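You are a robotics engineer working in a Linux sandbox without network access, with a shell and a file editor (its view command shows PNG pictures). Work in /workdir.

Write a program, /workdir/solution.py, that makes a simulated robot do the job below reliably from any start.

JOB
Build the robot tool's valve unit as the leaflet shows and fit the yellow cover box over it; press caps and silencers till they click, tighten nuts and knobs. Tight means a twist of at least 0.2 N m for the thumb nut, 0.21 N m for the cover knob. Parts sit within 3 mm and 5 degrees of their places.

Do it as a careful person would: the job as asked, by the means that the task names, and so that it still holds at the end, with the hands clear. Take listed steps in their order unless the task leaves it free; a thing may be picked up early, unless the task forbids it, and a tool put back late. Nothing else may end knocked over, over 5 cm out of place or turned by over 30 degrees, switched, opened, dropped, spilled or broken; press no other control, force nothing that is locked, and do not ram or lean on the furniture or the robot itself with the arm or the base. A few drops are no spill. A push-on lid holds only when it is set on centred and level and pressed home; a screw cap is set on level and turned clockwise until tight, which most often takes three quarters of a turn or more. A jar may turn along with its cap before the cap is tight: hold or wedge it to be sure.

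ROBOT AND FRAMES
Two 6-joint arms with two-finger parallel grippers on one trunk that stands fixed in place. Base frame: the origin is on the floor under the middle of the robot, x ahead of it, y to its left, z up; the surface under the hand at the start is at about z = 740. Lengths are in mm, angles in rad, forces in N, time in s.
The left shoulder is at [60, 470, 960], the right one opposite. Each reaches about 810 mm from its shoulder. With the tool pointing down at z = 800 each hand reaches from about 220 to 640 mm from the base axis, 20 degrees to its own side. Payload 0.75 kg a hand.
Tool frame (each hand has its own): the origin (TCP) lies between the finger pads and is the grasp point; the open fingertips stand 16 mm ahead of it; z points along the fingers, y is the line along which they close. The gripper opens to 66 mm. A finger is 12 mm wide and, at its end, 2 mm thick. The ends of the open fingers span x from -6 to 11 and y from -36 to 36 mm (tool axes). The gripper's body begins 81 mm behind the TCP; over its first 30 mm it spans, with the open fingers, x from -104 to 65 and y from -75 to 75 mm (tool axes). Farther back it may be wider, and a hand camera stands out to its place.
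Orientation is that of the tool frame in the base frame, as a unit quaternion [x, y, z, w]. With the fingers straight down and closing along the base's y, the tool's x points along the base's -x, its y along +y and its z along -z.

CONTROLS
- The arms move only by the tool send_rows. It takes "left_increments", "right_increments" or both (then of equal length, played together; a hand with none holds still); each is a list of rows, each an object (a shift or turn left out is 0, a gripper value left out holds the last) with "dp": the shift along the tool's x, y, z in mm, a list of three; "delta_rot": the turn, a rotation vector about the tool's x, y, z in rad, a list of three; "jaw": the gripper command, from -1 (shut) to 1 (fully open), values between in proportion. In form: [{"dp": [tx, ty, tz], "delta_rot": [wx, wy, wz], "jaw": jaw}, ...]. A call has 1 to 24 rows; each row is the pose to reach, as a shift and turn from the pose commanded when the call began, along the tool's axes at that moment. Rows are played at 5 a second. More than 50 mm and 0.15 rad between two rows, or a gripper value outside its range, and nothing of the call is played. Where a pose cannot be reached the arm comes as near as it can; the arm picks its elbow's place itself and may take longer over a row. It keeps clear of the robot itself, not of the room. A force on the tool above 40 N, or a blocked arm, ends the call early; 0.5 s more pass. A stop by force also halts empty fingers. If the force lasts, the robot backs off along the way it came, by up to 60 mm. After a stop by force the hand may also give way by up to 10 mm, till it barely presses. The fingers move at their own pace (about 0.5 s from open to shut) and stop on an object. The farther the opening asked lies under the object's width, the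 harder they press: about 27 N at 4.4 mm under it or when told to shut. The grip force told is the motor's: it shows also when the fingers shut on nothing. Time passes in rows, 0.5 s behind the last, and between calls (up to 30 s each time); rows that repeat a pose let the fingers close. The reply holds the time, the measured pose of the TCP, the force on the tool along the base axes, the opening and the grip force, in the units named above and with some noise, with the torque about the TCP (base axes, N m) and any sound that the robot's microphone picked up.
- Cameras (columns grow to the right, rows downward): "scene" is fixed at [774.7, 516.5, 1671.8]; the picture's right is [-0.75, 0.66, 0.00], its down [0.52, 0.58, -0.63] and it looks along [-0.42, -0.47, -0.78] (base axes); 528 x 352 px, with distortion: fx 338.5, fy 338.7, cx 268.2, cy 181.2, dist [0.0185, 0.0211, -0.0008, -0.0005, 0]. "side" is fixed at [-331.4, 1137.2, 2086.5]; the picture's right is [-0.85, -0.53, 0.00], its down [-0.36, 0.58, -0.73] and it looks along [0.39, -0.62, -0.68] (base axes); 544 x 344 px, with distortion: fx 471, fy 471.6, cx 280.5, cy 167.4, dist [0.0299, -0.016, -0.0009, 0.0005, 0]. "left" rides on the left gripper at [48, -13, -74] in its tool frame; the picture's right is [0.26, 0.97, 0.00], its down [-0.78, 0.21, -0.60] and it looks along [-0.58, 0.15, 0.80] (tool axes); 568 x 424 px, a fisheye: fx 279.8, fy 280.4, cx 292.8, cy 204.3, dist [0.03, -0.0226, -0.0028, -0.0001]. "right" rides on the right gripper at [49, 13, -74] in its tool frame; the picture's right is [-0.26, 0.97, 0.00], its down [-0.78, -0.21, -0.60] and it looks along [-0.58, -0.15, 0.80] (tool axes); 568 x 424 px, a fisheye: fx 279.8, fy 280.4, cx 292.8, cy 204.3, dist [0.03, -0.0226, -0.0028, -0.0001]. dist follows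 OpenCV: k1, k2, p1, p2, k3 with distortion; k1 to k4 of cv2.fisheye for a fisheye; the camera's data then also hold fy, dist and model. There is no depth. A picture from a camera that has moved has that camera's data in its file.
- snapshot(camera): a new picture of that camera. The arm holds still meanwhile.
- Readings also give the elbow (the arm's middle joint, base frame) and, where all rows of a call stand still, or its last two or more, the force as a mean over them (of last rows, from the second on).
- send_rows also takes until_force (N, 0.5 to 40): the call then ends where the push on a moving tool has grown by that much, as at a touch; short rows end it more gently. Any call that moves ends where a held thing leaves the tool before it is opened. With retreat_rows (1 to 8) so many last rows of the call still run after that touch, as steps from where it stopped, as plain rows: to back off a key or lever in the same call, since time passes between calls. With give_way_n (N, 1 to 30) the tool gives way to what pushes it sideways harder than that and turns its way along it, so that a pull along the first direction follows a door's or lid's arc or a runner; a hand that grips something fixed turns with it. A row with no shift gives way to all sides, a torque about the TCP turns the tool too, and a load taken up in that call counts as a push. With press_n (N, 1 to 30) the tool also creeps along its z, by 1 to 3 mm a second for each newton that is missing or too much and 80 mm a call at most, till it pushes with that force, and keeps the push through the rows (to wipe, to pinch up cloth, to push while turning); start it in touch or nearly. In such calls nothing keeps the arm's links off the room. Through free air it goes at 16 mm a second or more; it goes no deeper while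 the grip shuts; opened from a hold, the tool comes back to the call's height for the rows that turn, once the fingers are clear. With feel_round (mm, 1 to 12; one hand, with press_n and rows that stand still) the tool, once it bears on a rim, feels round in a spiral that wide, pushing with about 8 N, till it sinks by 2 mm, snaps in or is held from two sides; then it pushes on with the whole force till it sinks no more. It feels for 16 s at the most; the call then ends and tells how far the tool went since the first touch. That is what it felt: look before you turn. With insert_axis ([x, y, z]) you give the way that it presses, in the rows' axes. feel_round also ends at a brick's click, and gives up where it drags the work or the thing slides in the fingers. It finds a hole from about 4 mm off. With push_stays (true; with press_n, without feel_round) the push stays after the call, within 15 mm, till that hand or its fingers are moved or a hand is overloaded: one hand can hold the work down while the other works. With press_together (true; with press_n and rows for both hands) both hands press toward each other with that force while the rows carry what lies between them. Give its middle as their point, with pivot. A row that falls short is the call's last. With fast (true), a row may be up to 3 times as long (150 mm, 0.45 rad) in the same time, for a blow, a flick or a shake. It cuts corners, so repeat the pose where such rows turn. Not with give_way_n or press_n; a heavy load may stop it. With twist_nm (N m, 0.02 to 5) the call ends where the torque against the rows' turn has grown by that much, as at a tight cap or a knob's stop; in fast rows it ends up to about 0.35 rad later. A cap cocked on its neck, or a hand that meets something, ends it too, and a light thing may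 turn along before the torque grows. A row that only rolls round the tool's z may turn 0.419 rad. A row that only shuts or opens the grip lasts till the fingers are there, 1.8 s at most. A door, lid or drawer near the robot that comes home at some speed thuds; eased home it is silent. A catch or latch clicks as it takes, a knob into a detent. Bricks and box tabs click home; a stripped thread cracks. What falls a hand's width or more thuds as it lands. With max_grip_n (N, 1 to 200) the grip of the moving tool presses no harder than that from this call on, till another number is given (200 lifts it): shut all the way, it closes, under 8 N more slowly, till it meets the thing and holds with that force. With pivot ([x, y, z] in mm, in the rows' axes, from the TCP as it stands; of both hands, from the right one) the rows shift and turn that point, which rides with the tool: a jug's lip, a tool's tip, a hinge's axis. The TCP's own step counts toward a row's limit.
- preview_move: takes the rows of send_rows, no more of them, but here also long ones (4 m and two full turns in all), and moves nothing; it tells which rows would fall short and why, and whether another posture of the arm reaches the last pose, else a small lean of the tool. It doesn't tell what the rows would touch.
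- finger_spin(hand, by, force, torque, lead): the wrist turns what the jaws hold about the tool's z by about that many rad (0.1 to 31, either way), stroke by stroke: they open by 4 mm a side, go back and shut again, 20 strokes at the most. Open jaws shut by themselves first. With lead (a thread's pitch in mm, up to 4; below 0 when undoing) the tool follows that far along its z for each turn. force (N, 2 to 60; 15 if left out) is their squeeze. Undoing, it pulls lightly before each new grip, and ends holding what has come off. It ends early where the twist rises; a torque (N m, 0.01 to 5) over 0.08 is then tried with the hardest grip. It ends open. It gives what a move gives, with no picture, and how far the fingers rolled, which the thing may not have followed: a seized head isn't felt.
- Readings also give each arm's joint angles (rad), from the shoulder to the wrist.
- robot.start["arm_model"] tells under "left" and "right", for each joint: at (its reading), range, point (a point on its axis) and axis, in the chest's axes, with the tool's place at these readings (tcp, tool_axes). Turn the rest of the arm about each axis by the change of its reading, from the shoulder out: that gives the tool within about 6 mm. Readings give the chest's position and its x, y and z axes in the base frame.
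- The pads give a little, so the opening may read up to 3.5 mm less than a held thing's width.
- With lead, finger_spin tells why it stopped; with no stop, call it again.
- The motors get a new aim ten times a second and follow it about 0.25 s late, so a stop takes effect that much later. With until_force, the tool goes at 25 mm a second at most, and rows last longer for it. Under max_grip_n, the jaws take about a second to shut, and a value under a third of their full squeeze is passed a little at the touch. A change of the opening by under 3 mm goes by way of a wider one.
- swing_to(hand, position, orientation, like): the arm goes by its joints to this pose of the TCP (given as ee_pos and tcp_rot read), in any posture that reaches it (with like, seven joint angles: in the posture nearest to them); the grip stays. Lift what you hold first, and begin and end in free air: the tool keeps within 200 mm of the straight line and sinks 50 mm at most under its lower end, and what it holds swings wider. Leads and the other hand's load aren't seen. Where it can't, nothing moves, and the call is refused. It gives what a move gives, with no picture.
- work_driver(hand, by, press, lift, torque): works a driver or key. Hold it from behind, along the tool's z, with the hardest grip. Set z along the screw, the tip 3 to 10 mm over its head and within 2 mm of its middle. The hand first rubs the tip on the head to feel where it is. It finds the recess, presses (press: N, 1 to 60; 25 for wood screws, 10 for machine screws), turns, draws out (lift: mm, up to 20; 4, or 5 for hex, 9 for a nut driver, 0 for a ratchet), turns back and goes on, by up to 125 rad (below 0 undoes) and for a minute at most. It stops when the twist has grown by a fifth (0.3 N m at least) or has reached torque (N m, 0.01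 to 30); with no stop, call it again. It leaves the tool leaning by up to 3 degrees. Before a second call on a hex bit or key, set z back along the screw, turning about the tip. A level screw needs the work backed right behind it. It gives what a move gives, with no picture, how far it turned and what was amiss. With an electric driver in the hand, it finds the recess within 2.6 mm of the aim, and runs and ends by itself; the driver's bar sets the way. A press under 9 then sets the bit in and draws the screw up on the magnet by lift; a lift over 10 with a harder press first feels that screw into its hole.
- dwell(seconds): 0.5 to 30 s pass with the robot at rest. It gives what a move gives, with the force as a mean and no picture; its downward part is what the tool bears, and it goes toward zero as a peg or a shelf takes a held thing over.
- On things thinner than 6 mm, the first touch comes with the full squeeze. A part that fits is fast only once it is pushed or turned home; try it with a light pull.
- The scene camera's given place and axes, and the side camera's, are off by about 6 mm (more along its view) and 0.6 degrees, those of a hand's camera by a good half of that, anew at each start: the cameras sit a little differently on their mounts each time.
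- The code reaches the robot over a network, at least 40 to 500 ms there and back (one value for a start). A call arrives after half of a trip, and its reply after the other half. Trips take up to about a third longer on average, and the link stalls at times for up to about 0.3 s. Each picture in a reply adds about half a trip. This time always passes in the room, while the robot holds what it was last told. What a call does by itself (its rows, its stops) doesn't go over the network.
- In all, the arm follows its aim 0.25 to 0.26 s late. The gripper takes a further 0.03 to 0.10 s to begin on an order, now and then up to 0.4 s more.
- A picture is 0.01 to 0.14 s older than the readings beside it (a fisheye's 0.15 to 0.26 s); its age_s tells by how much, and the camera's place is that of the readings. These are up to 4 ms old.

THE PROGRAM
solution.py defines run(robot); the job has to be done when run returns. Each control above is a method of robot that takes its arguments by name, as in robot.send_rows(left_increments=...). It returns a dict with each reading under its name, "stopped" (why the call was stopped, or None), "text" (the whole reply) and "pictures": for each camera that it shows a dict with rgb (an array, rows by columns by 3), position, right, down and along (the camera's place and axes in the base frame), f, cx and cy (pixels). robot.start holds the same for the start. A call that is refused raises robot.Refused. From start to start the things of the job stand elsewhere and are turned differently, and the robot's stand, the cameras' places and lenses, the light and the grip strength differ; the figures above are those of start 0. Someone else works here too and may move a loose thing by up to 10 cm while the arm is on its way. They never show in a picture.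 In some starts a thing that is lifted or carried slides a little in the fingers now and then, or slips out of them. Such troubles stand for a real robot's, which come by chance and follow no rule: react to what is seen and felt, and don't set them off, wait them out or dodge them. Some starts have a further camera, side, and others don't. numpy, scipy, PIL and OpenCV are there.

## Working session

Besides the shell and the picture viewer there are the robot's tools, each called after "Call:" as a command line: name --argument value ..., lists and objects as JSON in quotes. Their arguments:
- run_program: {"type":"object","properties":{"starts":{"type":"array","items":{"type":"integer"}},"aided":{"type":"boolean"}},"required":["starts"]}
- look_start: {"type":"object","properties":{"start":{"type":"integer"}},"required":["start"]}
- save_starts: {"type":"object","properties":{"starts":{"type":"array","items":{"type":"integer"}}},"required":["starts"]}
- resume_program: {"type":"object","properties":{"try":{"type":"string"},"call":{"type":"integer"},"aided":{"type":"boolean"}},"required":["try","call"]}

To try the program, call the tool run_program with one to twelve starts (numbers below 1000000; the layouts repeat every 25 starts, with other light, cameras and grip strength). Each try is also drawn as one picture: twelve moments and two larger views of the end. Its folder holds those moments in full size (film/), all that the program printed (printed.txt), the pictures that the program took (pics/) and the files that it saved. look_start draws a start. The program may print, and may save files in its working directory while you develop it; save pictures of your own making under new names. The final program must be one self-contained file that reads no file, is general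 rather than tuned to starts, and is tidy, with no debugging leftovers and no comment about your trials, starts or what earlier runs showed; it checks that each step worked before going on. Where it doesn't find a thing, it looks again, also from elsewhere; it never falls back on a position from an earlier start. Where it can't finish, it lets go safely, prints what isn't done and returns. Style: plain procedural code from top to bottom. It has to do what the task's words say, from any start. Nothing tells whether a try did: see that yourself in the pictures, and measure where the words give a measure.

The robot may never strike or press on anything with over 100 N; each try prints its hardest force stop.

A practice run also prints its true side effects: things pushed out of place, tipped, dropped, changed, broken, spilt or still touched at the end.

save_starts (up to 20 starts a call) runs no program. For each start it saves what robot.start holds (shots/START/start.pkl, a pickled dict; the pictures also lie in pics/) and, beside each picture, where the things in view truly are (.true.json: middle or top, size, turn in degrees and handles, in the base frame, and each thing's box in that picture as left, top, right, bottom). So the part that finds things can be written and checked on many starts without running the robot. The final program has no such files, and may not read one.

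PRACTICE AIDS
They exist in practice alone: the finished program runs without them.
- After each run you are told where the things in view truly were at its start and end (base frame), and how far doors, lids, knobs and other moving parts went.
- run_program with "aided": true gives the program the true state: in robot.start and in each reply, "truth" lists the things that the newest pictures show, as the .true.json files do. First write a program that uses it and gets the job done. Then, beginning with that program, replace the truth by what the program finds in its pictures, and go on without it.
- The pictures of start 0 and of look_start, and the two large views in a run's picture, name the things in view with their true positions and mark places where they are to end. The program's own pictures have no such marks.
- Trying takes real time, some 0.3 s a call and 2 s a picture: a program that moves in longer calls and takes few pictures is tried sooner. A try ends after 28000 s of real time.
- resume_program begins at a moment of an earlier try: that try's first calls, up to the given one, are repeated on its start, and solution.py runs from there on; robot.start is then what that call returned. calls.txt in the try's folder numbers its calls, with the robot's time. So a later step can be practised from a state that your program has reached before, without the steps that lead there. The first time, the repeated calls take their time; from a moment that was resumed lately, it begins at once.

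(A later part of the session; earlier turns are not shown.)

```bash
cd /workdir && cat src/e_arm.py
```

```text
# ------------------------------------------------------------------ the arms' geometry and its calibration

HANDS, SIDE = ("left", "right"), dict(left=1, right=-1)
SHOULDER = dict(left=np.array([60.0, 470, 960]), right=np.array([60.0, -470, 960]))
UPPER_ARM, FOREARM, HAND_LENGTH = np.array([60.0, 0, 300]), 300.0, 199.7
JOINT_LOW = np.array([-2.6, -1.2, 0.36, -1.5, 0.12, -2.95])
JOINT_HIGH = np.array([2.6, 1.2217, 3.0, 1.5, 2.17, 2.95])

# What an arm's readings may be off by: six joints, the camera's shift and turn, the shoulder's shift and lean.
ERROR_SPREAD = np.array([1.0 * DEG] * 3 + [2.5 * DEG] * 3 + [2.0, 2.0, 3.0] + [0.35 * DEG] * 3 + [4.5, 2.5, 1.2] + [0.3 * DEG] * 2)


def other_hand(hand):
    return HANDS[hand == "left"]


def tool_at(hand, joints):
    """The tool's pose as the robot reads it at these joint angles."""
    upper = about(2, joints[..., 0]) @ about(1, joints[..., 1])
    fore = upper @ about(1, joints[..., 2])
    frames = np.zeros(joints.shape[:-1] + (4, 4))
    frames[..., :3, :3] = fore @ about(2, joints[..., 3]) @ about(1, joints[..., 4]) @ about(2, joints[..., 5])
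    frames[..., :3, 3] = SHOULDER[hand] + upper @ UPPER_ARM + FOREARM * fore[..., 2] + HAND_LENGTH * frames[..., :3, 2]
    frames[..., 3, 3] = 1
    return frames


def joints_at(hand, frames):
    """The joint angles for tool poses as read; too far away, the elbow comes out straight."""
    wrist = frames[..., :3, 3] - HAND_LENGTH * frames[..., :3, 2] - SHOULDER[hand]
    upper, crook = length(UPPER_ARM), np.arctan2(UPPER_ARM[0], UPPER_ARM[2])
    bend = np.arccos(np.clip(((wrist ** 2).sum(-1) - upper ** 2 - FOREARM ** 2) / (2 * upper * FOREARM), -1, 1))
    swing = np.arctan2(wrist[..., 1], wrist[..., 0])
    lean = (np.arctan2(np.hypot(wrist[..., 0], wrist[..., 1]), wrist[..., 2])
            - np.arctan2(FOREARM * np.sin(bend), upper + FOREARM * np.cos(bend)))
    rest = np.swapaxes(about(2, swing) @ about(1, lean + bend), -1, -2) @ frames[..., :3, :3]
    return np.stack([swing, lean - crook, bend + crook, np.arctan2(rest[..., 1, 2], rest[..., 0, 2]),
                     np.arccos(np.clip(rest[..., 2, 2], -1, 1)), np.arctan2(rest[..., 2, 1], -rest[..., 2, 0])], -1)


def stand_of(arm):
    shoulder, errors = SHOULDER[arm["hand"]], arm["errors"]
    return pose(shoulder + errors[12:15], (errors[15], errors[16], 0)) @ pose(-shoulder)


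def mount_of(arm):
    return arm["mount"] @ pose(arm["errors"][6:9], arm["errors"][9:12])


def tool_of(arm, joints=None):
    """Where the tool truly is, now or at these joint readings."""
    return stand_of(arm) @ tool_at(arm["hand"], (arm["joints"] if joints is None else joints) + arm["errors"][:6])


def joints_for(arm, frames):
    """The joint readings at which the tool truly has these poses."""
    return joints_at(arm["hand"], inverse(stand_of(arm)) @ np.asarray(frames)) - arm["errors"][:6]


def load_of(arm):
    return arm["held"]["kind"]["weight"] if arm["held"] else 0


def slack(arm, frames):
    """By how many rad tool poses keep off the nearest joint limit; below zero they are out of reach.

    A load needs a well bent elbow: else the joints' friction reads as a force that stops the arm.
    """
    joints = joints_for(arm, frames)
    straightest = JOINT_LOW[2] - min(arm["errors"][2], 0) + 0.12 * load_of(arm)
    return np.minimum(np.minimum(joints - JOINT_LOW, JOINT_HIGH - joints).min(-1), joints[..., 2] - straightest)


def sighting(found, view, centre, floor):
    """What a fit says of the camera's pose, with its weight; centre is where the fit's leeway was set."""
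    blur = np.diag(np.repeat(floor, 3) ** 2)
    return dict(joints=view["joints"], seen=inverse(view["pose"]) @ found["pose"] @ centre, centre=centre,
                weight=np.linalg.cholesky(np.linalg.inv(found["doubt"] + blur)))


def misfits(arm, place):
    """For each of an arm's sightings, how badly it agrees with the arm's errors and this place of the fixture."""
    mount = mount_of(arm)
    rows = [gaps(inverse(sight["centre"]) @ mount @ sight["seen"]) @ sight["weight"] for sight in arm["finger_sights"]]
    if arm["sights"]:
        joints, seen, weight = (np.array([sight[key] for sight in arm["sights"]]) for key in ("joints", "seen", "weight"))
        fixture = pose((place[0], place[1], TABLE_Z), Z * place[2]) @ arm["sights"][0]["centre"]
        rows += list(np.einsum("ni,nij->nj", gaps(inverse(fixture) @ tool_of(arm, joints) @ mount @ seen), weight))
    return np.reshape(rows, (-1, 6))


def calibrate(job):
    """Finds both arms' errors and the fixture's place from all sightings."""
    size = len(ERROR_SPREAD)
    spread = np.concatenate([ERROR_SPREAD, ERROR_SPREAD, (40, 40, 0.12 * DEG)])
    expected = np.concatenate([np.zeros(2 * size), job["fixture_guess"][:2], [0]])
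    values = np.concatenate([job["left"]["errors"], job["right"]["errors"], job["fixture"][:2, 3], turn_of(job["fixture"])[2:]])
    for tolerance in (1e3, 20, 5, 5):
        normal, pull = np.diag(spread ** -2.0), (values - expected) / spread ** 2
        for first, hand in zip((0, size), HANDS):
            own = np.r_[first:first + size, 2 * size:2 * size + 3]
            tried = np.array([misfits(dict(job[hand], errors=each[:size]), each[size:])
                              for each in np.vstack([values[own], values[own] + np.diag(spread[own] / 1000)])])
            weight = np.repeat(1 / (1 + (tried[0] ** 2).sum(1) / tolerance ** 2), 6)
            slope = (tried[1:] - tried[0]).reshape(size + 3, -1) * 1000 / spread[own, None]
            normal[np.ix_(own, own)] += (slope * weight) @ slope.T
            pull[own] += slope @ (weight * tried[0].ravel())
        values = values - np.linalg.solve(normal, pull)
    job["left"]["errors"], job["right"]["errors"] = values[:size], values[size:2 * size]
    job["fixture"] = pose((values[-3], values[-2], TABLE_Z), Z * values[-1])


# ------------------------------------------------------------------ moving

OPEN = 66.0
STIFFNESS = np.array([250e3, 250e3, 250e3, 80e3, 80e3, 80e3])  # N mm per rad
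OWN_WEIGHT = np.array([0, 10, 6, 1.6, 1.6, 0])  # N at the tool that would bend each joint as the arm's own weight does


class Slipped(Exception):
    """The part has left the fingers."""


def read_pose(reply, hand):
    return pose(reply[hand + "_ee_pos"], Rotation.from_quat(reply[hand + "_tcp_rot"]).as_matrix())


def camera_pose(picture):
    axes = np.array([picture["right"], picture["down"], picture["along"]]).T
    return pose(picture["position"], Rotation.from_matrix(axes).as_matrix())


def new_arm(start, hand):
    read = read_pose(start, hand)
    return dict(hand=hand, joints=joints_at(hand, read), command=joints_at(hand, read), unsure=1.0,
                errors=np.zeros(len(ERROR_SPREAD)), mount=inverse(read) @ camera_pose(start["pictures"][hand]),
                sights=[], finger_sights=[], opening=OPEN, width=OPEN, held=None, table=None, parked=False)


def joint_play(joints):
    """How far the command has to lead each joint before its friction yields."""
    load = 0.55 * np.sin(joints[1] + 0.2) + 0.45 * np.sin(joints[1] + joints[2])
    return np.array([2.6, 3.5 + 11.5 * max(load, 0.2), 8.0, 3.3, 3.6, 3.2]) / 1000


def joint_give(arm, joints, push):
    """How far the command has to lead each joint for the tool to carry its load and push down with a force."""
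    levers = (tool_at(arm["hand"], joints) - tool_at(arm["hand"], joints + 1e-4 * np.eye(6)))[:, 2, 3] / 1e-4
    return (push - OWN_WEIGHT - load_of(arm)) * levers / STIFFNESS


def send(job, arm, steps, **options):
    """Plays rows with one hand and notes where the arms have got to."""
    rows = [dict(dp=step[:3, 3].tolist(), delta_rot=turn_of(step).tolist(), jaw=2 * arm["opening"] / OPEN - 1) for step in steps]
    reply = job["robot"].send_rows(**{arm["hand"] + "_increments": rows}, **options)
    for hand in HANDS:
        job[hand].update(joints=joints_at(hand, read_pose(reply, hand)), width=reply[hand + "_width"])
    trace_call(job, arm, reply, options, len(rows))  # DEV
    reply["short"] = bool(reply["stopped"]) or "out of reach" in reply["text"]
    if reply["short"]:
        arm.update(command=arm["joints"] + (0 if reply["stopped"] else joint_give(arm, arm["joints"], 0)),
                   unsure=0.5 if "torque grew" in reply["text"] else 5.0)
    if arm["held"] and arm["opening"] == 0 and arm["width"] < arm["held"]["width"] - 4.5:
        raise Slipped
    return reply


def set_fingers(job, arm, opening):
    arm["opening"] = opening
    arm["side"] = np.zeros(6)  # DEV
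    send(job, arm, [np.eye(4)])


def rows_between(hand, start, aim, most_turn):
    """Joint angles from a start on to an aim, in steps that one row each can take."""
    for count in itertools.count(1):
        joints = np.linspace(start, aim, count + 1)
        frames = tool_at(hand, joints)
        steps = gaps(np.linalg.inv(frames[:-1]) @ frames[1:]).reshape(-1, 2, 3)
        if (np.linalg.norm(steps, axis=2) < (45, most_turn)).all() and abs(aim - start).max() < 0.7 * count:
            return list(joints[1:])


def play(job, arm, path, opening=None, push=None, **options):
    """Sends the tool along true poses, leading each joint by its play so that it keeps to them.

    push: with how many N it bears down, at all poses or at each. Without it the tool is taken to end in
    free air, and where the joints come to rest there tells how far the command has drifted.
    """
    hand, start = arm["hand"], arm["joints"]
    goals = np.clip(np.unwrap(np.vstack([start, joints_for(arm, path)]), axis=0)[1:], JOINT_LOW - 0.03, JOINT_HIGH)
    arm["opening"] = arm["opening"] if opening is None else opening
    arm["goal"] = path[-1]  # DEV
    last, side, commands = start + joint_give(arm, start, 0), np.zeros(6), [arm["command"]]
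    for joints, force in zip(goals, np.broadcast_to(0 if push is None else push, len(path))):
        bent = joints + joint_give(arm, joints, force)
        side, last = np.clip(side + (bent - last) / 0.001, -1, 1), bent
        commands += rows_between(hand, commands[-1], bent + side * joint_play(joints), 0.38 if options.get("fast") else 0.135)
    text = ""
    for first in range(0, len(commands) - 1, 24):
        some = np.array(commands[first:first + 25])
        arm["command"] = some[-1]
        arm["side"] = side * (push is None) * (first + 25 >= len(commands))  # DEV
        reply = send(job, arm, inverse(tool_at(hand, some[0])) @ tool_at(hand, some[1:]), **options)
        text += reply["text"]
        if reply["short"]:
            return dict(reply, text=text)
    arm["unsure"] += 0.03 + (length(goals[-1] - start) / 0.6) ** 2
    if push is None:
        arm["unsure"] /= 1 + arm["unsure"]
        arm["command"] = arm["command"] - arm["unsure"] * np.clip(goals[-1] - arm["joints"], -0.06, 0.06) * (abs(side) > 0.9)
    return dict(reply, text=text)


def between(arm, start, goal, pace=32.0):
    """Poses on the way to a goal, with all joints turning evenly."""
    ends = joints_for(arm, [start, goal])
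    fine = tool_of(arm, np.linspace(*ends, 21))
    steps = gaps(np.linalg.inv(fine[:-1]) @ fine[1:]).reshape(-1, 2, 3)
    count = int(20 * (np.linalg.norm(steps, axis=2) / (pace, 0.11)).max()) + 1
    return list(tool_of(arm, np.linspace(*ends, count + 1)[1:]))


def straight(start, goal, pace):
    """Poses on the straight line to a goal nearby."""
    shift, turn = goal[:3, 3] - start[:3, 3], turn_of(goal @ inverse(start))
    count = int(max(length(shift) / pace, length(turn) / 0.08)) + 1
    return [shifted(turned(start, share * turn, start[:3, 3]), share * shift) for share in np.arange(1, count + 1) / count]


def within_reach(arm, frame, margin=0.04):
    """The pose drawn in or pushed out as far as it takes to be reached."""
    out = unit((frame[:3, 3] - SHOULDER[arm["hand"]]) * (1, 1, 0))
    shifts = sorted(range(-200, 120, 8), key=abs)
    frames = np.array([shifted(frame, out * shift) for shift in shifts])
    return frames[np.argmax(np.minimum(slack(arm, frames), margin))]


def table_span(job):
    return np.maximum(job["fixture"][:2, 3] + TABLE_SPAN, (185, -np.inf))


def look(job, arm):
    """A new picture of a hand's camera, placed by the calibration."""
    picture = job["robot"].snapshot(camera=arm["hand"])["pictures"][arm["hand"]]
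    arm["joints"] = joints_at(arm["hand"], camera_pose(picture) @ inverse(arm["mount"]))
    view = make_view(picture, tool_of(arm) @ mount_of(arm), table_span(job), arm["table"])
    view.update(joints=arm["joints"], hand=arm["hand"], width=arm["width"], other_joints=job[other_hand(arm["hand"])]["joints"])
    arm["table"] = view["table"]
    trace_picture(job, arm, picture, view)  # DEV
    return view


def own_fingers(job, view):
    return fingers(round(view["width"])), view["pose"] @ inverse(mount_of(job[view["hand"]]))
```

```bash
cd /workdir && cat src/f_plan.py
```

```text
# ------------------------------------------------------------------ keeping clear of things

MAP_LOW, MAP_SHAPE = np.array([40.0, -790]), (900, 1580)
MARGINS = (0, 1, 2, 4, 7, 12, 18)
PARKED = dict(left=tool_pose((290, 500, 1010)), right=tool_pose((290, -500, 1010)))


def scene_of(job, *without):
    """Everything that stands on the table, as (model, pose)."""
    scene = [(FIXTURE, job["fixture"])] + job["others"]
    return scene + [(part["kind"]["model"], part["pose"]) for part in job["parts"] if not any(part is one for one in without)]


def height_map(scene):
    """For every square mm of the table, how high a point must be to keep each of the margins."""
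    top = np.zeros(MAP_SHAPE, np.int16)
    for model, frame in scene:
        for piece in model:
            corners = carry(frame, piece["corners"])[:, :2] - MAP_LOW
            low, high = np.clip([corners.min(0), corners.max(0) + 1], 0, MAP_SHAPE).astype(int)
            cells = np.moveaxis(np.mgrid[low[0]:high[0], low[1]:high[1]], 0, -1) + MAP_LOW
            normals = piece["planes"][:, :3] @ frame[:3, :3].T
            rise = np.where(abs(normals[:, 2]) < 1e-6, 1e-6, normals[:, 2])
            heights = (normals @ frame[:3, 3] - piece["planes"][:, 3] - cells @ normals[:, :2].T) / rise - TABLE_Z
            roof, floor = heights[..., rise > 0].min(-1), heights[..., rise < 0].max(-1)
            patch = top[low[0]:high[0], low[1]:high[1]]
            patch[:] = np.maximum(patch, np.where(roof >= floor, 4 * roof, 0))
    levels = []
    for margin in range(MARGINS[-1] + 1):
        if margin in MARGINS:
            levels.append(top + (2 if margin < 10 else 4) * margin)
        top = cv2.dilate(top, cv2.getStructuringElement(cv2.MORPH_RECT if margin % 2 else cv2.MORPH_CROSS, (3, 3)))
    return np.array(levels)


def room(heights, points):
    """For sets of points (set, xyz, point): the widest of the margins that all of a set keep; -1 where one touches."""
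    row, column = (np.clip(points[:, k] - float(MAP_LOW[k] - 0.5), 0, MAP_SHAPE[k] - 1).astype(np.int32) for k in (0, 1))
    cells, rises, flat = row * MAP_SHAPE[1] + column, 4 * (points[:, 2] - TABLE_Z), heights.reshape(len(MARGINS), -1)
    near = np.nonzero(flat[-1].take(cells) > rises)
    kept = np.full(len(points), len(MARGINS))
    np.minimum.at(kept, near[0], (flat.take(cells[near], 1) <= rises[near]).sum(0))
    return np.array((-1,) + MARGINS)[kept]


def hand_room(arm, heights, frames, opening, load=np.zeros((0, 3)), thinning=1):
    """The margin that hand, forearm and load keep at each of these tool poses."""
    own = np.float32(np.concatenate([hand_points(round(opening))[::thinning], load]).T)
    around = np.array([(0, 0, -40), (25, 25, -30), (25, -25, -30), (-25, 25, -30), (-25, -25, -30)])
    joints = joints_at(arm["hand"], frames)
    along = (about(2, joints[:, 0]) @ about(1, joints[:, 1] + joints[:, 2]))[..., 2:]
    forearm = frames[:, :3, 3:] - HAND_LENGTH * frames[:, :3, 2:3] - along * np.arange(0, 240, 15)
    found = [np.zeros(0)]
    for first in range(0, len(frames), 30 * thinning):
        some = slice(first, first + 30 * thinning)
        hand = np.float32(frames[some, :3, :3]) @ own + np.float32(frames[some, :3, 3:])
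        found.append(room(heights, np.concatenate([hand] + [np.float32(forearm[some] + step[:, None]) for step in around], 2)))
    return np.concatenate(found)


def route(arm, heights, goal, lowest=0):
    """A way to a pose: up, across as low as is safe, and down. None where there is none."""
    held, opening, load = arm["held"], OPEN, np.zeros((0, 3))
    if held:
        opening, load = arm["width"], carry(held["in_hand"], np.concatenate([held["kind"]["skin"]["points"], held["kind"]["corners"]]))
        load = np.concatenate([load, load - 0.15 * np.ptp(held["kind"]["corners"][:, 2]) * held["in_hand"][:3, 2]])
    start, best = tool_of(arm), (0, None)
    for level in range(max(lowest, 790), 1100, 30):
        high = [within_reach(arm, shifted(end, Z * (level - end[2, 3]))) if level > end[2, 3] + 8 else end for end in (start, goal)]
        across = between(arm, *high)
        up = straight(start, high[0], 25) + [high[0]] if high[0] is not start else []
        down = [high[1]] + straight(high[1], goal, 25) if high[1] is not goal else []
        path = np.array(up + across + down)
        slanted = [step for step in up + down if min(length(step[:2, 3] - end[:2, 3]) for end in (start, goal)) > 6]
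        margin = hand_room(arm, heights, np.array(between(arm, *high, 14) + slanted), opening, load).min()
        if slack(arm, path).min() > min(0.005, slack(arm, start)) and margin > best[0]:
            best = (margin, list(path))
        if best[0] == MARGINS[-1]:
            break
    return best[1]


def whole_arm(arm, joints):
    upper, shoulder = about(2, joints[0]) @ about(1, joints[1]), SHOULDER[arm["hand"]]
    return [(UPPER_LIMB, pose(shoulder, upper)), (LOWER_LIMB, pose(shoulder + upper @ UPPER_ARM, upper @ about(1, joints[2]))),
            (WHOLE_HAND, tool_of(arm, joints))]


def heights_for(job, arm):
    """The height map of all that an arm has to keep clear of, the other arm too."""
    other = job[other_hand(arm["hand"])]
    return height_map(scene_of(job, arm["held"]) + ([] if other["parked"] else whole_arm(other, other["joints"])))


def travel(job, arm, goal, opening=None):
    """Takes the tool to a pose over the top of everything, the other arm out of the way; returns whether it got there."""
    other = job[other_hand(arm["hand"])]
    if not other["parked"] and goal is not PARKED[arm["hand"]] and not other["held"]:
        travel(job, other, PARKED[other["hand"]])
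    heights = heights_for(job, arm)
    for lowest in (0, 0, 970, 1030):
        path = route(arm, heights, goal, lowest)
        if path is None:
            say("no route", goal[:3, 3])  # DEV
            return False
        arm["parked"] = False
        if not play(job, arm, path + path[-1:], opening)["stopped"] and length(tool_of(arm)[:3, 3] - goal[:3, 3]) < 25:
            arm["parked"] = goal is PARKED[arm["hand"]]
            return True
    return False


# ------------------------------------------------------------------ choosing grips

ROOM_COST = np.array([np.inf, 6.0, 2.5, 1.2, 0.5, 0.2, 0.0, 0.0])
TAKING, LEAVING = (16, 9), (10, 5)
REGRIP_COST = 5.0


def rise_for(kind, frame, tool):
    """How far above a grip the tool stops to look."""
    return max(carry(frame, kind["corners"])[:, 2].max() + 18 - carry(tool, (3, 0, 16))[2], 35)


def grip_costs(arm, heights, kind, frame, fitting=False, thinning=1, yaws=24):
    """For each grip on a part at this pose: the least cost, and the tool pose, opening and stroke that go with it."""
    arm, turns = dict(arm, held=dict(kind=kind)), turns_round(yaws) if kind["round"] else kind["turns"]
    tools = frame @ turns @ np.array([grip["tool"] for grip in kind["grips"]])[:, None]
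    above = tools + np.outer((0, 0, kind["approach"] if fitting else 50, 0), (0, 0, 0, 1))
    free, joints = np.minimum(slack(arm, tools), slack(arm, above)), joints_for(arm, above)
    lean, askew = np.arccos(np.clip(-tools[..., 2, 2], -1, 1)), abs(tools[..., 2, 1])
    allowed = [[grip["fits"] or not fitting] for grip in kind["grips"]] & (free > 0.03 * fitting) & (askew < 0.7) & (lean < 68 * DEG)
    costs = np.where(allowed, (1 + 1.8 * fitting) * (lean / (40 * DEG)) ** 2, np.inf)
    costs += 3 * askew + 8 * np.maximum(0.15 - free, 0) + 4 * (free < 0.03) + (3 + kind["weight"]) * np.maximum(0.9 + 0.07 * kind["weight"] - joints[..., 2], 0)
    widths = np.array([grip["width"] for grip in kind["grips"]])[:, None] + np.zeros(costs.shape)
    extra, openings, strokes = np.full(costs.shape, np.inf), np.zeros(costs.shape), np.zeros(costs.shape)
    for rank, spare in enumerate(LEAVING if fitting else TAKING):
        for width in np.unique(widths):
            some = np.isfinite(costs) & (widths == width) & (extra > 0.6 * rank)
            opening = min(width + spare, OPEN)
            margins = hand_room(arm, heights, tools[some], opening, thinning=thinning)
            tight = ROOM_COST[np.searchsorted((-1,) + MARGINS, margins)] + 0.6 * rank
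            openings[some] = np.where(tight < extra[some], opening, openings[some])
            extra[some] = np.minimum(tight, extra[some])
    if fitting and kind["fixing"] == "screw":
        usable = unbroken = (free > 0.12) & (extra < 1.5)
        for step in range(1, len(turns)):
            unbroken = unbroken & np.roll(usable, step, 1)
            strokes += unbroken * 2 * np.pi / len(turns)
        costs += np.where(strokes > 0.7, 10 / (strokes + 1e-9), np.inf)
    else:
        costs += 0.15 * abs(joints[..., 5])
    each, best = np.arange(len(costs)), np.argmin(costs + extra, 1)
    found = dict(cost=costs + extra, tool=tools, opening=openings, stroke=strokes, lean=lean, roll=joints[..., 5])
    return {key: values[each, best] for key, values in found.items()}


def grips_at(job, heights, kind, frame, fitting=False, thinning=1):
    """grip_costs for both hands; where a round part is hard to get at, more finely."""
    for yaws in (24, 72):
        both = [grip_costs(job[hand], heights, kind, frame, fitting, thinning, yaws) for hand in HANDS]
        if min(each["cost"].min() for each in both) < 4 or thinning > 1 or fitting or not kind["round"]:
            break
    return dict({key: np.array([each[key] for each in both]) for key in both[0]}, frame=frame, rough=thinning > 1)


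def carrying_costs(kind, source, ends):
    """What each grip costs at each end; a heavy part also swings out of level when a leaning hand rolls on the way."""
    costs, rolls = (np.array([end[key] for end in ends]) for key in ("cost", "roll"))
    return costs + 6 * kind["weight"] * source["lean"] * (1 - np.cos((rolls - source["roll"]) / 2))


def free_spots(heights, part):
    """Poses in which a part could rest on open table, upright or as it lies now, where both arms reach well."""
    kind = part["kind"]
    open_table = cv2.distanceTransform((heights[0] == 0).astype(np.uint8), cv2.DIST_L2, 3)
    spots = np.mgrid[220:620:10, -430:500:10].reshape(2, -1).T
    far = np.max([np.linalg.norm(spots - SHOULDER[hand][:2], axis=1) for hand in HANDS], 0)
    handy = np.minimum(open_table[tuple((spots - MAP_LOW).astype(int).T)], 60) - 0.12 * np.maximum(far, 560)
    choices = [(np.eye(4), [0] if kind["round"] else np.arange(0, 360 / len(kind["turns"]), 30))]
    lying = [rest for rest in kind["rests"] if abs(rest[2, 2]) < 0.2]
    if lying and part["pose"][2, 2] < 0.9:
        choices.append((max(lying, key=lambda rest: rest[2, :3] @ part["pose"][2, :3]), np.arange(0, 360, 30)))
    frames = []
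    for rest, yaws in choices:
        for yaw in yaws:
            frame = spin(Z, yaw * DEG) @ rest
            foot = (carry(frame, kind["skin"]["points"])[:, :2] + (spots - MAP_LOW)[:, None]).astype(np.int32)
            merit = np.where(open_table[foot[..., 0], foot[..., 1]].min(1) > 12, handy, -np.inf)
            for _ in range(max(4, 12 // len(yaws))):
                if np.isfinite(merit.max()):
                    spot = spots[np.argmax(merit)]
                    frames.append(shifted(frame, (*spot, TABLE_Z)))
                    merit[np.linalg.norm(spots - spot, axis=1) < 55] = -np.inf
    return frames


def plan_move(job, part, seat, regrips=True, aside=False, coming=()):
    """The best next move for a part: straight to its seat, or to a spot from which new grips get it there.

    coming: what will stand on the table before the part is taken again.
    """
    kind, heights = part["kind"], height_map(scene_of(job, part))
    holding = np.array([[job[hand]["held"] is part] for hand in HANDS])
    if holding.any():
        kind = dict(kind, grips=kind["grips"] + [dict(tool=inverse(part["in_hand"]), width=part["width"], cost=0.0, fits=True)])
    own = np.array([grip["cost"] for grip in kind["grips"]])
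    source = grips_at(job, heights, kind, part["pose"])
    heights = np.maximum(heights, height_map(coming)) if coming else heights
    ends = [grips_at(job, heights, kind, job["fixture"] @ seat, True)]
    taking = source["cost"] + own + [[0.3 * job[hand]["parked"]] for hand in HANDS]
    if holding.any():
        taking = np.where(holding & (np.arange(len(own)) == len(own) - 1), 0, np.inf)
    if aside or regrips and (taking + carrying_costs(kind, source, ends)).min() > taking.min() + ends[0]["cost"].min() + REGRIP_COST + 1:
        ends += [grips_at(job, heights, kind, spot, thinning=13) for spot in free_spots(heights, part)]
    while True:
        steps = np.array([(end["cost"] + own + carrying_costs(kind, end, ends)).min((1, 2)) for end in ends]) + REGRIP_COST
        onward = np.r_[0, steps[1:, 0]]
        for _ in range(2):
            onward = np.minimum(onward, (steps + onward).min(1))
        onward[0] = np.inf if aside else 0
        total = taking + carrying_costs(kind, source, ends) + onward[:, None, None]
        end, hand, grip = np.unravel_index(np.argmin(total), total.shape)
        if not ends[end]["rough"]:
            break
        ends[end] = grips_at(job, heights, kind, ends[end]["frame"])
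    held = part["in_hand"] if holding.any() else inverse(source["tool"][hand, grip]) @ part["pose"]
    return dict(cost=total.min(), arm=job[HANDS[hand]], part=part, grip=inverse(held), width=kind["grips"][grip]["width"],
                origin=part["pose"], final=end == 0, opening=source["opening"][hand, grip], seat=ends[end]["tool"][hand, grip] @ held,
                release=ends[end]["opening"][hand, grip], stroke=ends[end]["stroke"][hand, grip],
                least=(taking.min(1), ends[0]["cost"].min(1)),  # DEV
                )


def best_move(job, kind, seat):
    """The cheapest move towards a seat among the loose parts of a kind, or None."""
    parts = [part for part in job["parts"] if part["kind"] is kind and not part["placed"]]
    for regrips, limit in ((False, REGRIP_COST + 2), (True, np.inf)):
        moves = [move for move in (plan_move(job, part, seat, regrips) for part in parts) if move["cost"] < limit]
        if moves:
            return min(moves, key=lambda each: each["cost"])
    return None


def clearing_moves(job, kind):
    """Moves that take later parts out of this step's way, and from where this step's parts would bar the way to them."""
    later = [part for part in job["parts"] if NAMES.index(part["kind"]["name"]) > NAMES.index(kind["name"])]
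    fitted, halt = [(kind["model"], job["fixture"] @ seat) for seat in kind["seats"]], []
    if kind is COVER:
        move = best_move(dict(job, parts=[part for part in job["parts"] if part["kind"] is not KNOB]), kind, kind["seats"][0])
        halt = [(kind["model"], move["seat"])] if move else []
    for part in later:
        if length((part["pose"] - job["fixture"])[:2, 3]) < 270 or halt:
            heights = height_map(scene_of(job, part))
            then = grips_at(job, np.maximum(heights, height_map(fitted)), part["kind"], part["pose"])["cost"].min()
            barred = then > 4 and then > grips_at(job, heights, part["kind"], part["pose"])["cost"].min() + 2
            if barred or room(height_map(halt), carry(part["pose"], part["kind"]["corners"] + 30 * Z).T[None])[0] < MARGINS[-1]:
                seat = part["kind"]["seats"][0]
                yield plan_move(job, part, seat, aside=True, coming=fitted + halt), seat
```

```bash
cd /workdir && cat src/g_survey.py src/h_find.py
```

```text
# ------------------------------------------------------------------ finding the fixture

FIXTURE_CENTRE = pose((0, 0, 45))


def guess_fixture(pictures):
    """The fixture's rough place, from where any of the cameras sees blue on the table."""
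    grid = np.moveaxis(np.mgrid[200:700:4, -450:450:4, 760:761], 0, -1)[:, :, 0].astype(float)
    seen = np.zeros(grid.shape[:2], np.float32)
    for picture in pictures:
        pixels = project(lens(picture, camera_pose(picture)), grid).astype(np.float32)
        red, green, blue = np.moveaxis(cv2.remap(picture["rgb"], pixels, None, cv2.INTER_LINEAR).astype(float), -1, 0)
        seen[(blue > 1.25 * red) & (blue > 1.1 * green) & (blue > 40)] = 1
    share = cv2.blur(seen, (67, 51), borderType=cv2.BORDER_CONSTANT)
    return grid[share >= 0.97 * share.max()].mean(0)


def fit_roughly(view, model, frame, around, centre, prior, reach):
    """Like fit, for a model that may lie many pixels off."""
    shift, _ = best_shift(view, model, frame, around, reach)
    pixel = project(view, carry(frame, centre))
    aimed = turned(frame, np.cross(rays(view, pixel), rays(view, pixel + shift)), view["pose"][:3, 3])
    return fit(view, model, aimed, around, prior, (12, 7, 3.5, 2), frame)


def sight_fingers(job, view):
    """Learns how the camera sits on the hand from the fingers' outlines."""
    arm = job[view["hand"]]
    model, tool = own_fingers(job, view)
    centre = pose(carry(inverse(tool), view["pose"][:3, 3]))
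    prior = leeway(tool @ centre, 4.0, 0.5 * DEG)
    best = dict(share=0.0)
    for start in itertools.product((0, -3, 3), (0,), (0, -3, 3)):
        found = fit_roughly(view, model, tool @ pose(start), [], (0, 0, -15), prior, 24)
        best = max(best, found, key=lambda each: each["share"])
        if best["share"] > 0.75:
            break
    say("fingers", best["share"], best["count"], gaps(inverse(tool @ centre) @ best["pose"] @ centre))  # DEV
    if best["share"] > 0.6:
        arm["finger_sights"].append(sighting(best, view, centre, (0.5, 0.15 * DEG)))


def sight_fixture(job, view):
    """Adds the fixture, as this picture shows it, to the calibration; returns whether it was found."""
    arm = job[view["hand"]]
    found = fit_roughly(view, FIXTURE, job["fixture"], [own_fingers(job, view)], (0, 0, 30),
                        leeway(job["fixture"] @ FIXTURE_CENTRE, 25, 4 * DEG), 21 if arm["sights"] else 54)
    say("fixture", found["share"], found["count"], gaps(inverse(job["fixture"] @ FIXTURE_CENTRE) @ found["pose"] @ FIXTURE_CENTRE) / [1, 1, 1, DEG, DEG, DEG])  # DEV
    if found["share"] < 0.55 or found["count"] < 200:
        return False
    arm["sights"].append(sighting(found, view, FIXTURE_CENTRE, (0.25, 0.05 * DEG)))
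    calibrate(job)
    return True


def aimed_at(arm, target, distance, yaw, tilt, slant=0.3):
    """The tool pose that shows a point at a distance, slant rad from the tool's z, in the clear above the fingers."""
    turn = tool_pose((0, 0, 0), yaw, tilt)
    eye = arm["mount"][:3, 3]
    way = Z * np.cos(slant) - unit(eye * (1, 1, 0)) * np.sin(slant)
    return shifted(turn, target - carry(turn, eye + distance * way))


def bearing(arm, point):
    """The direction from the shoulder to a point."""
    out = point - SHOULDER[arm["hand"]]
    return np.arctan2(out[1], out[0])


def calibration_tour(job, arm):
    """Looks at the fixture from several sides, since only that shows the offsets of the joints."""
    views = []
    for yaw, tilt, distance in ((0, -8, 370), (20, 0, 320), (90, -5, 290), (100, 20, 300), (20, 30, 320), (-60, 15, 290)):
        middle = carry(job["fixture"], (0, 0, 40))
        goal = aimed_at(arm, middle, distance, bearing(arm, middle) + SIDE[arm["hand"]] * yaw * DEG, tilt * DEG, 0.27)
        if travel(job, arm, within_reach(arm, goal)):
            views.append(look(job, arm))
            if len(arm["finger_sights"]) < 2:
                sight_fingers(job, views[-1])
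            sight_fixture(job, views[-1])
    return views


SURVEY = dict(left=((110, 190), (110, 460), (-40, 520), (-40, 280), (-190, 150), (-190, 420)),
              right=((110, -110), (90, -350), (-190, -350), (-190, -100)))


def survey_tour(job, arm, height=1010, yaw=0.0):
    """Pictures of this arm's half of the table."""
    views = []
    for offset in SURVEY[arm["hand"]]:
        x, y = np.maximum(job["fixture"][:2, 3] + offset, (235, -np.inf))
        if travel(job, arm, within_reach(arm, tool_pose((x, y, height), yaw))):
            views.append(look(job, arm))
            if in_picture(views[-1], project(views[-1], job["fixture"][:3, 3]), 20):
                sight_fixture(job, views[-1])
    return views


def placed_anew(job, views):
    """The views with their cameras where the latest calibration puts them."""
    for view in views:
        arm = job[view["hand"]]
        view.update(pose=tool_of(arm, view["joints"]) @ mount_of(arm), span=table_span(job))
    return views

# ------------------------------------------------------------------ finding things by their colours

GRAIN, FLOOR_STEP = 3, 4.0


def expect(job, view, scene):
    """Notes in a view, at a coarse grain, the depth and paint of the robot and of the things already known."""
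    arm, other = job[view["hand"]], job[other_hand(view["hand"])]
    pixels = np.moveaxis(np.mgrid[0:view["rgb"].shape[1]:GRAIN, 0:view["rgb"].shape[0]:GRAIN], 0, -1)
    view["ways"] = np.float32(rays(view, pixels))
    robot = [own_fingers(job, view)] + whole_arm(arm, view["joints"])[:2] + whole_arm(other, view["other_joints"])
    depth, paint, _ = trace(view, robot, view["ways"].reshape(-1, 3))
    hidden = np.isfinite(depth).reshape(pixels.shape[:2]) | ~in_picture(view, pixels)
    view["depth"] = np.where(cv2.dilate(np.uint8(hidden), np.ones((3, 3), np.uint8)), np.float32(0), np.float32(np.inf))
    view["paint"] = np.uint8(paint).reshape(hidden.shape)
    expect_also(view, scene)


def in_front(view, model, frame):
    """The coarse pixels in which a thing would hide what is expected, with its depth and paint there."""
    corners = unit(carry(frame, np.concatenate([piece["corners"] for piece in model])) - view["pose"][:3, 3])
    middle = unit(corners.mean(0))
    near = np.nonzero(view["ways"] @ np.float32(middle) > (corners @ middle).min() - 0.001)
    depth, paint, _ = trace(view, [(model, frame)], view["ways"][near])
    nearer = depth < view["depth"][near]
    return (near[0][nearer], near[1][nearer]), depth[nearer], paint[nearer]


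def expect_also(view, scene):
    for model, frame in scene:
        pixels, depth, paint = in_front(view, model, frame)
        view["depth"][pixels], view["paint"][pixels] = depth, OTHER if model is LEAFLET else paint


def support(views, model, frame):
    """How much the pictures speak for a thing at a pose, and how many pixels of it they show."""
    total = area = 0.0
    for view in views:
        pixels, _, paint = in_front(view, model, frame)
        cells = view["cell"][GRAIN * pixels[1], GRAIN * pixels[0]]
        total += GRAIN ** 2 * (ODDS[cells, paint] - ODDS[cells, view["paint"][pixels]]).sum()
        area += GRAIN ** 2 * len(paint)
    return dict(total=total, area=area)


def sample(view, points):
    """For points in the room: their colour cells, the odds of what was expected there, and how many pixels a square mm takes."""
    pixels, out = project(view, points), points - view["pose"][:3, 3]
    coarse = tuple(np.clip(pixels[..., k] / GRAIN + 0.5, 0, view["depth"].shape[k] - 1).astype(int) for k in (0, 1))
    square, cells = np.einsum("...i,...i", out, out), cells_at(view, pixels)
    return cells, ODDS[cells, view["paint"][coarse]], (square < (view["depth"][coarse] + 3) ** 2) * view["focal"][0] ** 2 / square


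def evidence(views, surface, frames):
    """A quick estimate of the support for each of several poses that lie close together."""
    normals = surface["normals"] @ frames[0, :3, :3].T
    paints = np.where((surface["paints"] == METAL) & (normals[:, 2] < 0.6), MIRROR, surface["paints"])
    total = np.zeros(len(frames))
    for view in views:
        facing = (normals * unit(view["pose"][:3, 3] - carry(frames[0], surface["points"]))).sum(1)
        front = facing > 0.05
        cells, expected, scale = sample(view, surface["points"][front] @ frames[:, :3, :3].transpose(0, 2, 1) + frames[:, None, :3, 3])
        total += (scale * (ODDS[cells, paints[front]] - expected)) @ (surface["areas"] * facing)[front]
    return total


def climb(views, surface, frame, steps, turning=True):
    """Shifts and turns a pose on the table, by ever finer steps, to where the evidence is best."""
    reach = np.linalg.norm(surface["points"] - surface["points"].mean(0), axis=1).max()
    moves = np.array([move for move in itertools.product((0, -1, 1), (0, -1, 1), (0, -1, 1)[:3 if turning else 1])
                      if not move[2] or not any(move[:2])])
    for step in steps:
        for _ in range(16):
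            middle = carry(frame, surface["points"].mean(0))
            frames = np.array([shifted(turned(frame, Z * turn / reach, middle), (x, y, 0)) for x, y, turn in moves * step])
            best = np.argmax(evidence(views, surface, frames))
            frame = frames[best]
            if best == 0:
                break
    return frame


def likely_poses(views, kind, rest, count):
    """The poses on the table at which all pictures show a kind's paints instead of what was expected."""
    low, high = views[0]["span"]
    grid = np.moveaxis(np.mgrid[low[0]:high[0]:FLOOR_STEP, low[1]:high[1]:FLOOR_STEP], 0, -1)
    shown = kind["skin"]["areas"] * np.maximum(kind["skin"]["normals"] @ rest[2, :3] + 0.15, 0)
    middle = np.average(carry(rest, kind["skin"]["points"]), 0, shown)
    points = np.concatenate([grid, np.full(grid.shape[:2] + (1,), TABLE_Z + middle[2])], -1)
    odds = ODDS[:, np.bincount(kind["skin"]["paints"], shown, OTHER + 1) > 0.25 * shown.sum()].max(1)
    total, area = np.zeros((2,) + grid.shape[:2], np.float32)
    for view in views:
        near = np.linalg.norm(grid - view["pose"][:2, 3], axis=-1) < 420
        cells, expected, scale = sample(view, points[near])
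        total[near] += scale * (odds[cells] - expected)
        area[near] += scale
    half = np.sqrt(3 * np.average((carry(rest, kind["skin"]["points"]) - middle) ** 2, 0, shown))[:2]
    steps = 1 if kind["round"] and rest[2, 2] > 0.9 else int(max(12, 2.5 * half.max() / half.min()))
    reach = int(length(half) / FLOOR_STEP) + 1
    around = np.moveaxis(np.mgrid[-reach:reach + 1, -reach:reach + 1], 0, -1) * FLOOR_STEP
    prints = [np.clip((half - abs(around @ turn[:2, :2])) / FLOOR_STEP + 0.5, 0, 1).prod(-1)
              for turn in about(2, np.arange(steps) * np.pi / steps)]
    merits = np.array([cv2.filter2D(total / (area + 0.3), -1, each / each.sum(), borderType=cv2.BORDER_CONSTANT) for each in prints])
    merit, frames = merits.max(0), []
    while len(frames) < count and merit.max() > 0.25:
        cell = np.unravel_index(np.argmax(merit), merit.shape)
        yaw = np.argmax(merits[:, cell[0], cell[1]]) * np.pi / steps
        frames.append(pose(points[cell], Z * yaw) @ pose(-middle) @ rest)
        merit[(abs((grid - grid[cell]) @ about(2, yaw)[:2, :2]) < half + 10).all(-1)] = 0
    return frames


def showing(views, kind, frame):
    """The few views that show most of a part."""
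    areas = np.array([sample(view, carry(frame, kind["skin"]["points"][::5]))[2].mean() for view in views])
    return [views[k] for k in np.argsort(-areas)[:6] if areas[k] > 0.15 * areas.max()]


def upward(surface, frame):
    return {key: values[surface["normals"] @ frame[2, :3] > 0.4] for key, values in surface.items()}


def settled(views, kind, frame):
    """The best pose near a likely one, tried at all turns and both ways round."""
    views, turning = showing(views, kind, frame), len(kind["turns"]) < 24 or frame[2, 2] < 0.9
    if frame[2, 2] < 0.9:
        top = upward(kind["skin"], frame)
        middle = carry(frame, top["points"].mean(0))
        frames = np.array([shifted(turned(frame, Z * yaw * DEG, middle), (x, y, 0))
                           for yaw in range(0, 360, 15) for x in (0, -6, 6) for y in (0, -6, 6)])
        frame = frames[np.argmax(evidence(views, top, frames))]
    tries = [climb(views, kind["skin"], frame, (3, 1.5, 0.7), turning)]
    if len(kind["turns"]) == 1 and frame[2, 2] > 0.9:
        flipped = turned(tries[0], Z * np.pi, carry(tries[0], kind["middle"]))
        tries += [flipped, climb(views, kind["skin"], flipped, (3, 1.5, 0.7))]
        tries.append(turned(tries[2], Z * np.pi, carry(tries[2], kind["middle"])))
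    tries = [dict(support(views, kind["model"], frame), pose=frame) for frame in tries]
    return dict(max(tries, key=lambda each: each["total"]), kind=kind, views=views,
                tries=tries,  # DEV
                )


def standing_leeway(kind, frame, shift, rise, turn):
    return leeway(pose(carry(frame, kind["middle"])), (shift, shift, rise), (0.4 * DEG, 0.4 * DEG, turn))


def polished(job, views, kind, frame):
    """A pose made finer by the edges that several views show."""
    prior = standing_leeway(kind, frame, 5, 0.1, 8 * DEG if len(kind["turns"]) < 24 or frame[2, 2] < 0.9 else 0.001)
    weights, pull = np.diag(prior["spread"] ** -2.0), np.zeros(6)
    for view in views:
        found = fit(view, kind["model"], frame, [own_fingers(job, view)] + scene_of(job), prior, (5, 3, 2))
        if found["share"] > 0.55:
            weight = np.linalg.inv(found["doubt"] + np.diag([0.7] * 3 + [0.3 * DEG] * 3) ** 2)
            weights, pull = weights + weight, pull + weight @ gaps(inverse(prior["frame"]) @ found["pose"] @ inverse(frame) @ prior["frame"])
    change = np.linalg.solve(weights, pull)
    return shifted(turned(frame, Z * change[5], prior["frame"][:3, 3]), change[:3] * (1, 1, 0))


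def find_parts(job, views, kinds):
    """Adds the missing parts of these kinds to the job, the best seen first; each explains away its own pixels."""
    def missing(kind):
        return len(kind["seats"]) - sum(part["kind"] is kind for part in job["parts"])

    finds = [settled(views, kind, frame) for kind in kinds if missing(kind) for rest in kind["rests"]
             for frame in likely_poses(views, kind, rest, sum(map(missing, kinds)) + 2)]
    while True:
        finds = [find for find in finds if missing(find["kind"]) and find["total"] > 0.5 * find["area"] + 30]
        if not finds:
            break
        best = max(finds, key=lambda each: each["total"])
        job["parts"].append(dict(kind=best["kind"], pose=polished(job, best["views"][:4], best["kind"], best["pose"]), placed=False))
        job["parts"][-1].update(total=best["total"], area=best["area"], tries=best["tries"], rivals=[(f["kind"]["name"], round(f["total"])) for f in finds if f is not best and length(f["pose"][:3, 3] - best["pose"][:3, 3]) < 20])  # DEV
        found = [(best["kind"]["model"], job["parts"][-1]["pose"])]
        if best["kind"] is BAR and not any(model is BAR_REST for model, _ in job["others"]):
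            job["others"].append((BAR_REST, found[0][1]))
            found.append(job["others"][-1])
        for view in views:
            expect_also(view, found)
        finds = [find for find in finds if length(carry(find["pose"], find["kind"]["middle"])
                                                  - carry(best["pose"], best["kind"]["middle"])) > 16]
        for find in finds:
            if length(find["pose"][:3, 3] - best["pose"][:3, 3]) < 250:
                find.update(support(find["views"], find["kind"]["model"], find["pose"]))


def find_fittings(job, views):
    """Finds the edge of the robot's own base, the white rack beside the fixture and the leaflet behind it."""
    fits = [fit(view, ROBOT_BASE[:1], np.eye(4), [own_fingers(job, view)], leeway(np.eye(4), (8, 0.01, 0.01), 1e-4), (14, 7, 3, 2))
            for view in views if view["pose"][0, 3] < 290]
    job["others"] = [(ROBOT_BASE, pose(X * np.median([each["pose"][0, 3] for each in fits if each["share"] > 0.6 and each["count"] > 30] or [0])))]
    say("base", job["others"][0][1][0, 3])  # DEV
    for view in views:
        expect(job, view, scene_of(job))
    for model, offset, spacing in ((RACK, (93.5, 300, 0), 7), (LEAFLET, (265, -20, 0), 16)):
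        found = climb(views, upward(skin(model, spacing), np.eye(4)), job["fixture"] @ pose(offset), (24, 12, 6, 3, 1.5))
        say("fitting", gaps(inverse(job["fixture"]) @ found)[[0, 1, 5]] / [1, 1, DEG])  # DEV
        job["others"].append((model, found))
        for view in views:
            expect_also(view, job["others"][-1:])


FAMILIES = ((COVER,), (BAR,), (BLOCK, VALVE), (NUT, SILENCER, CAP), (COIL, KNOB))
```

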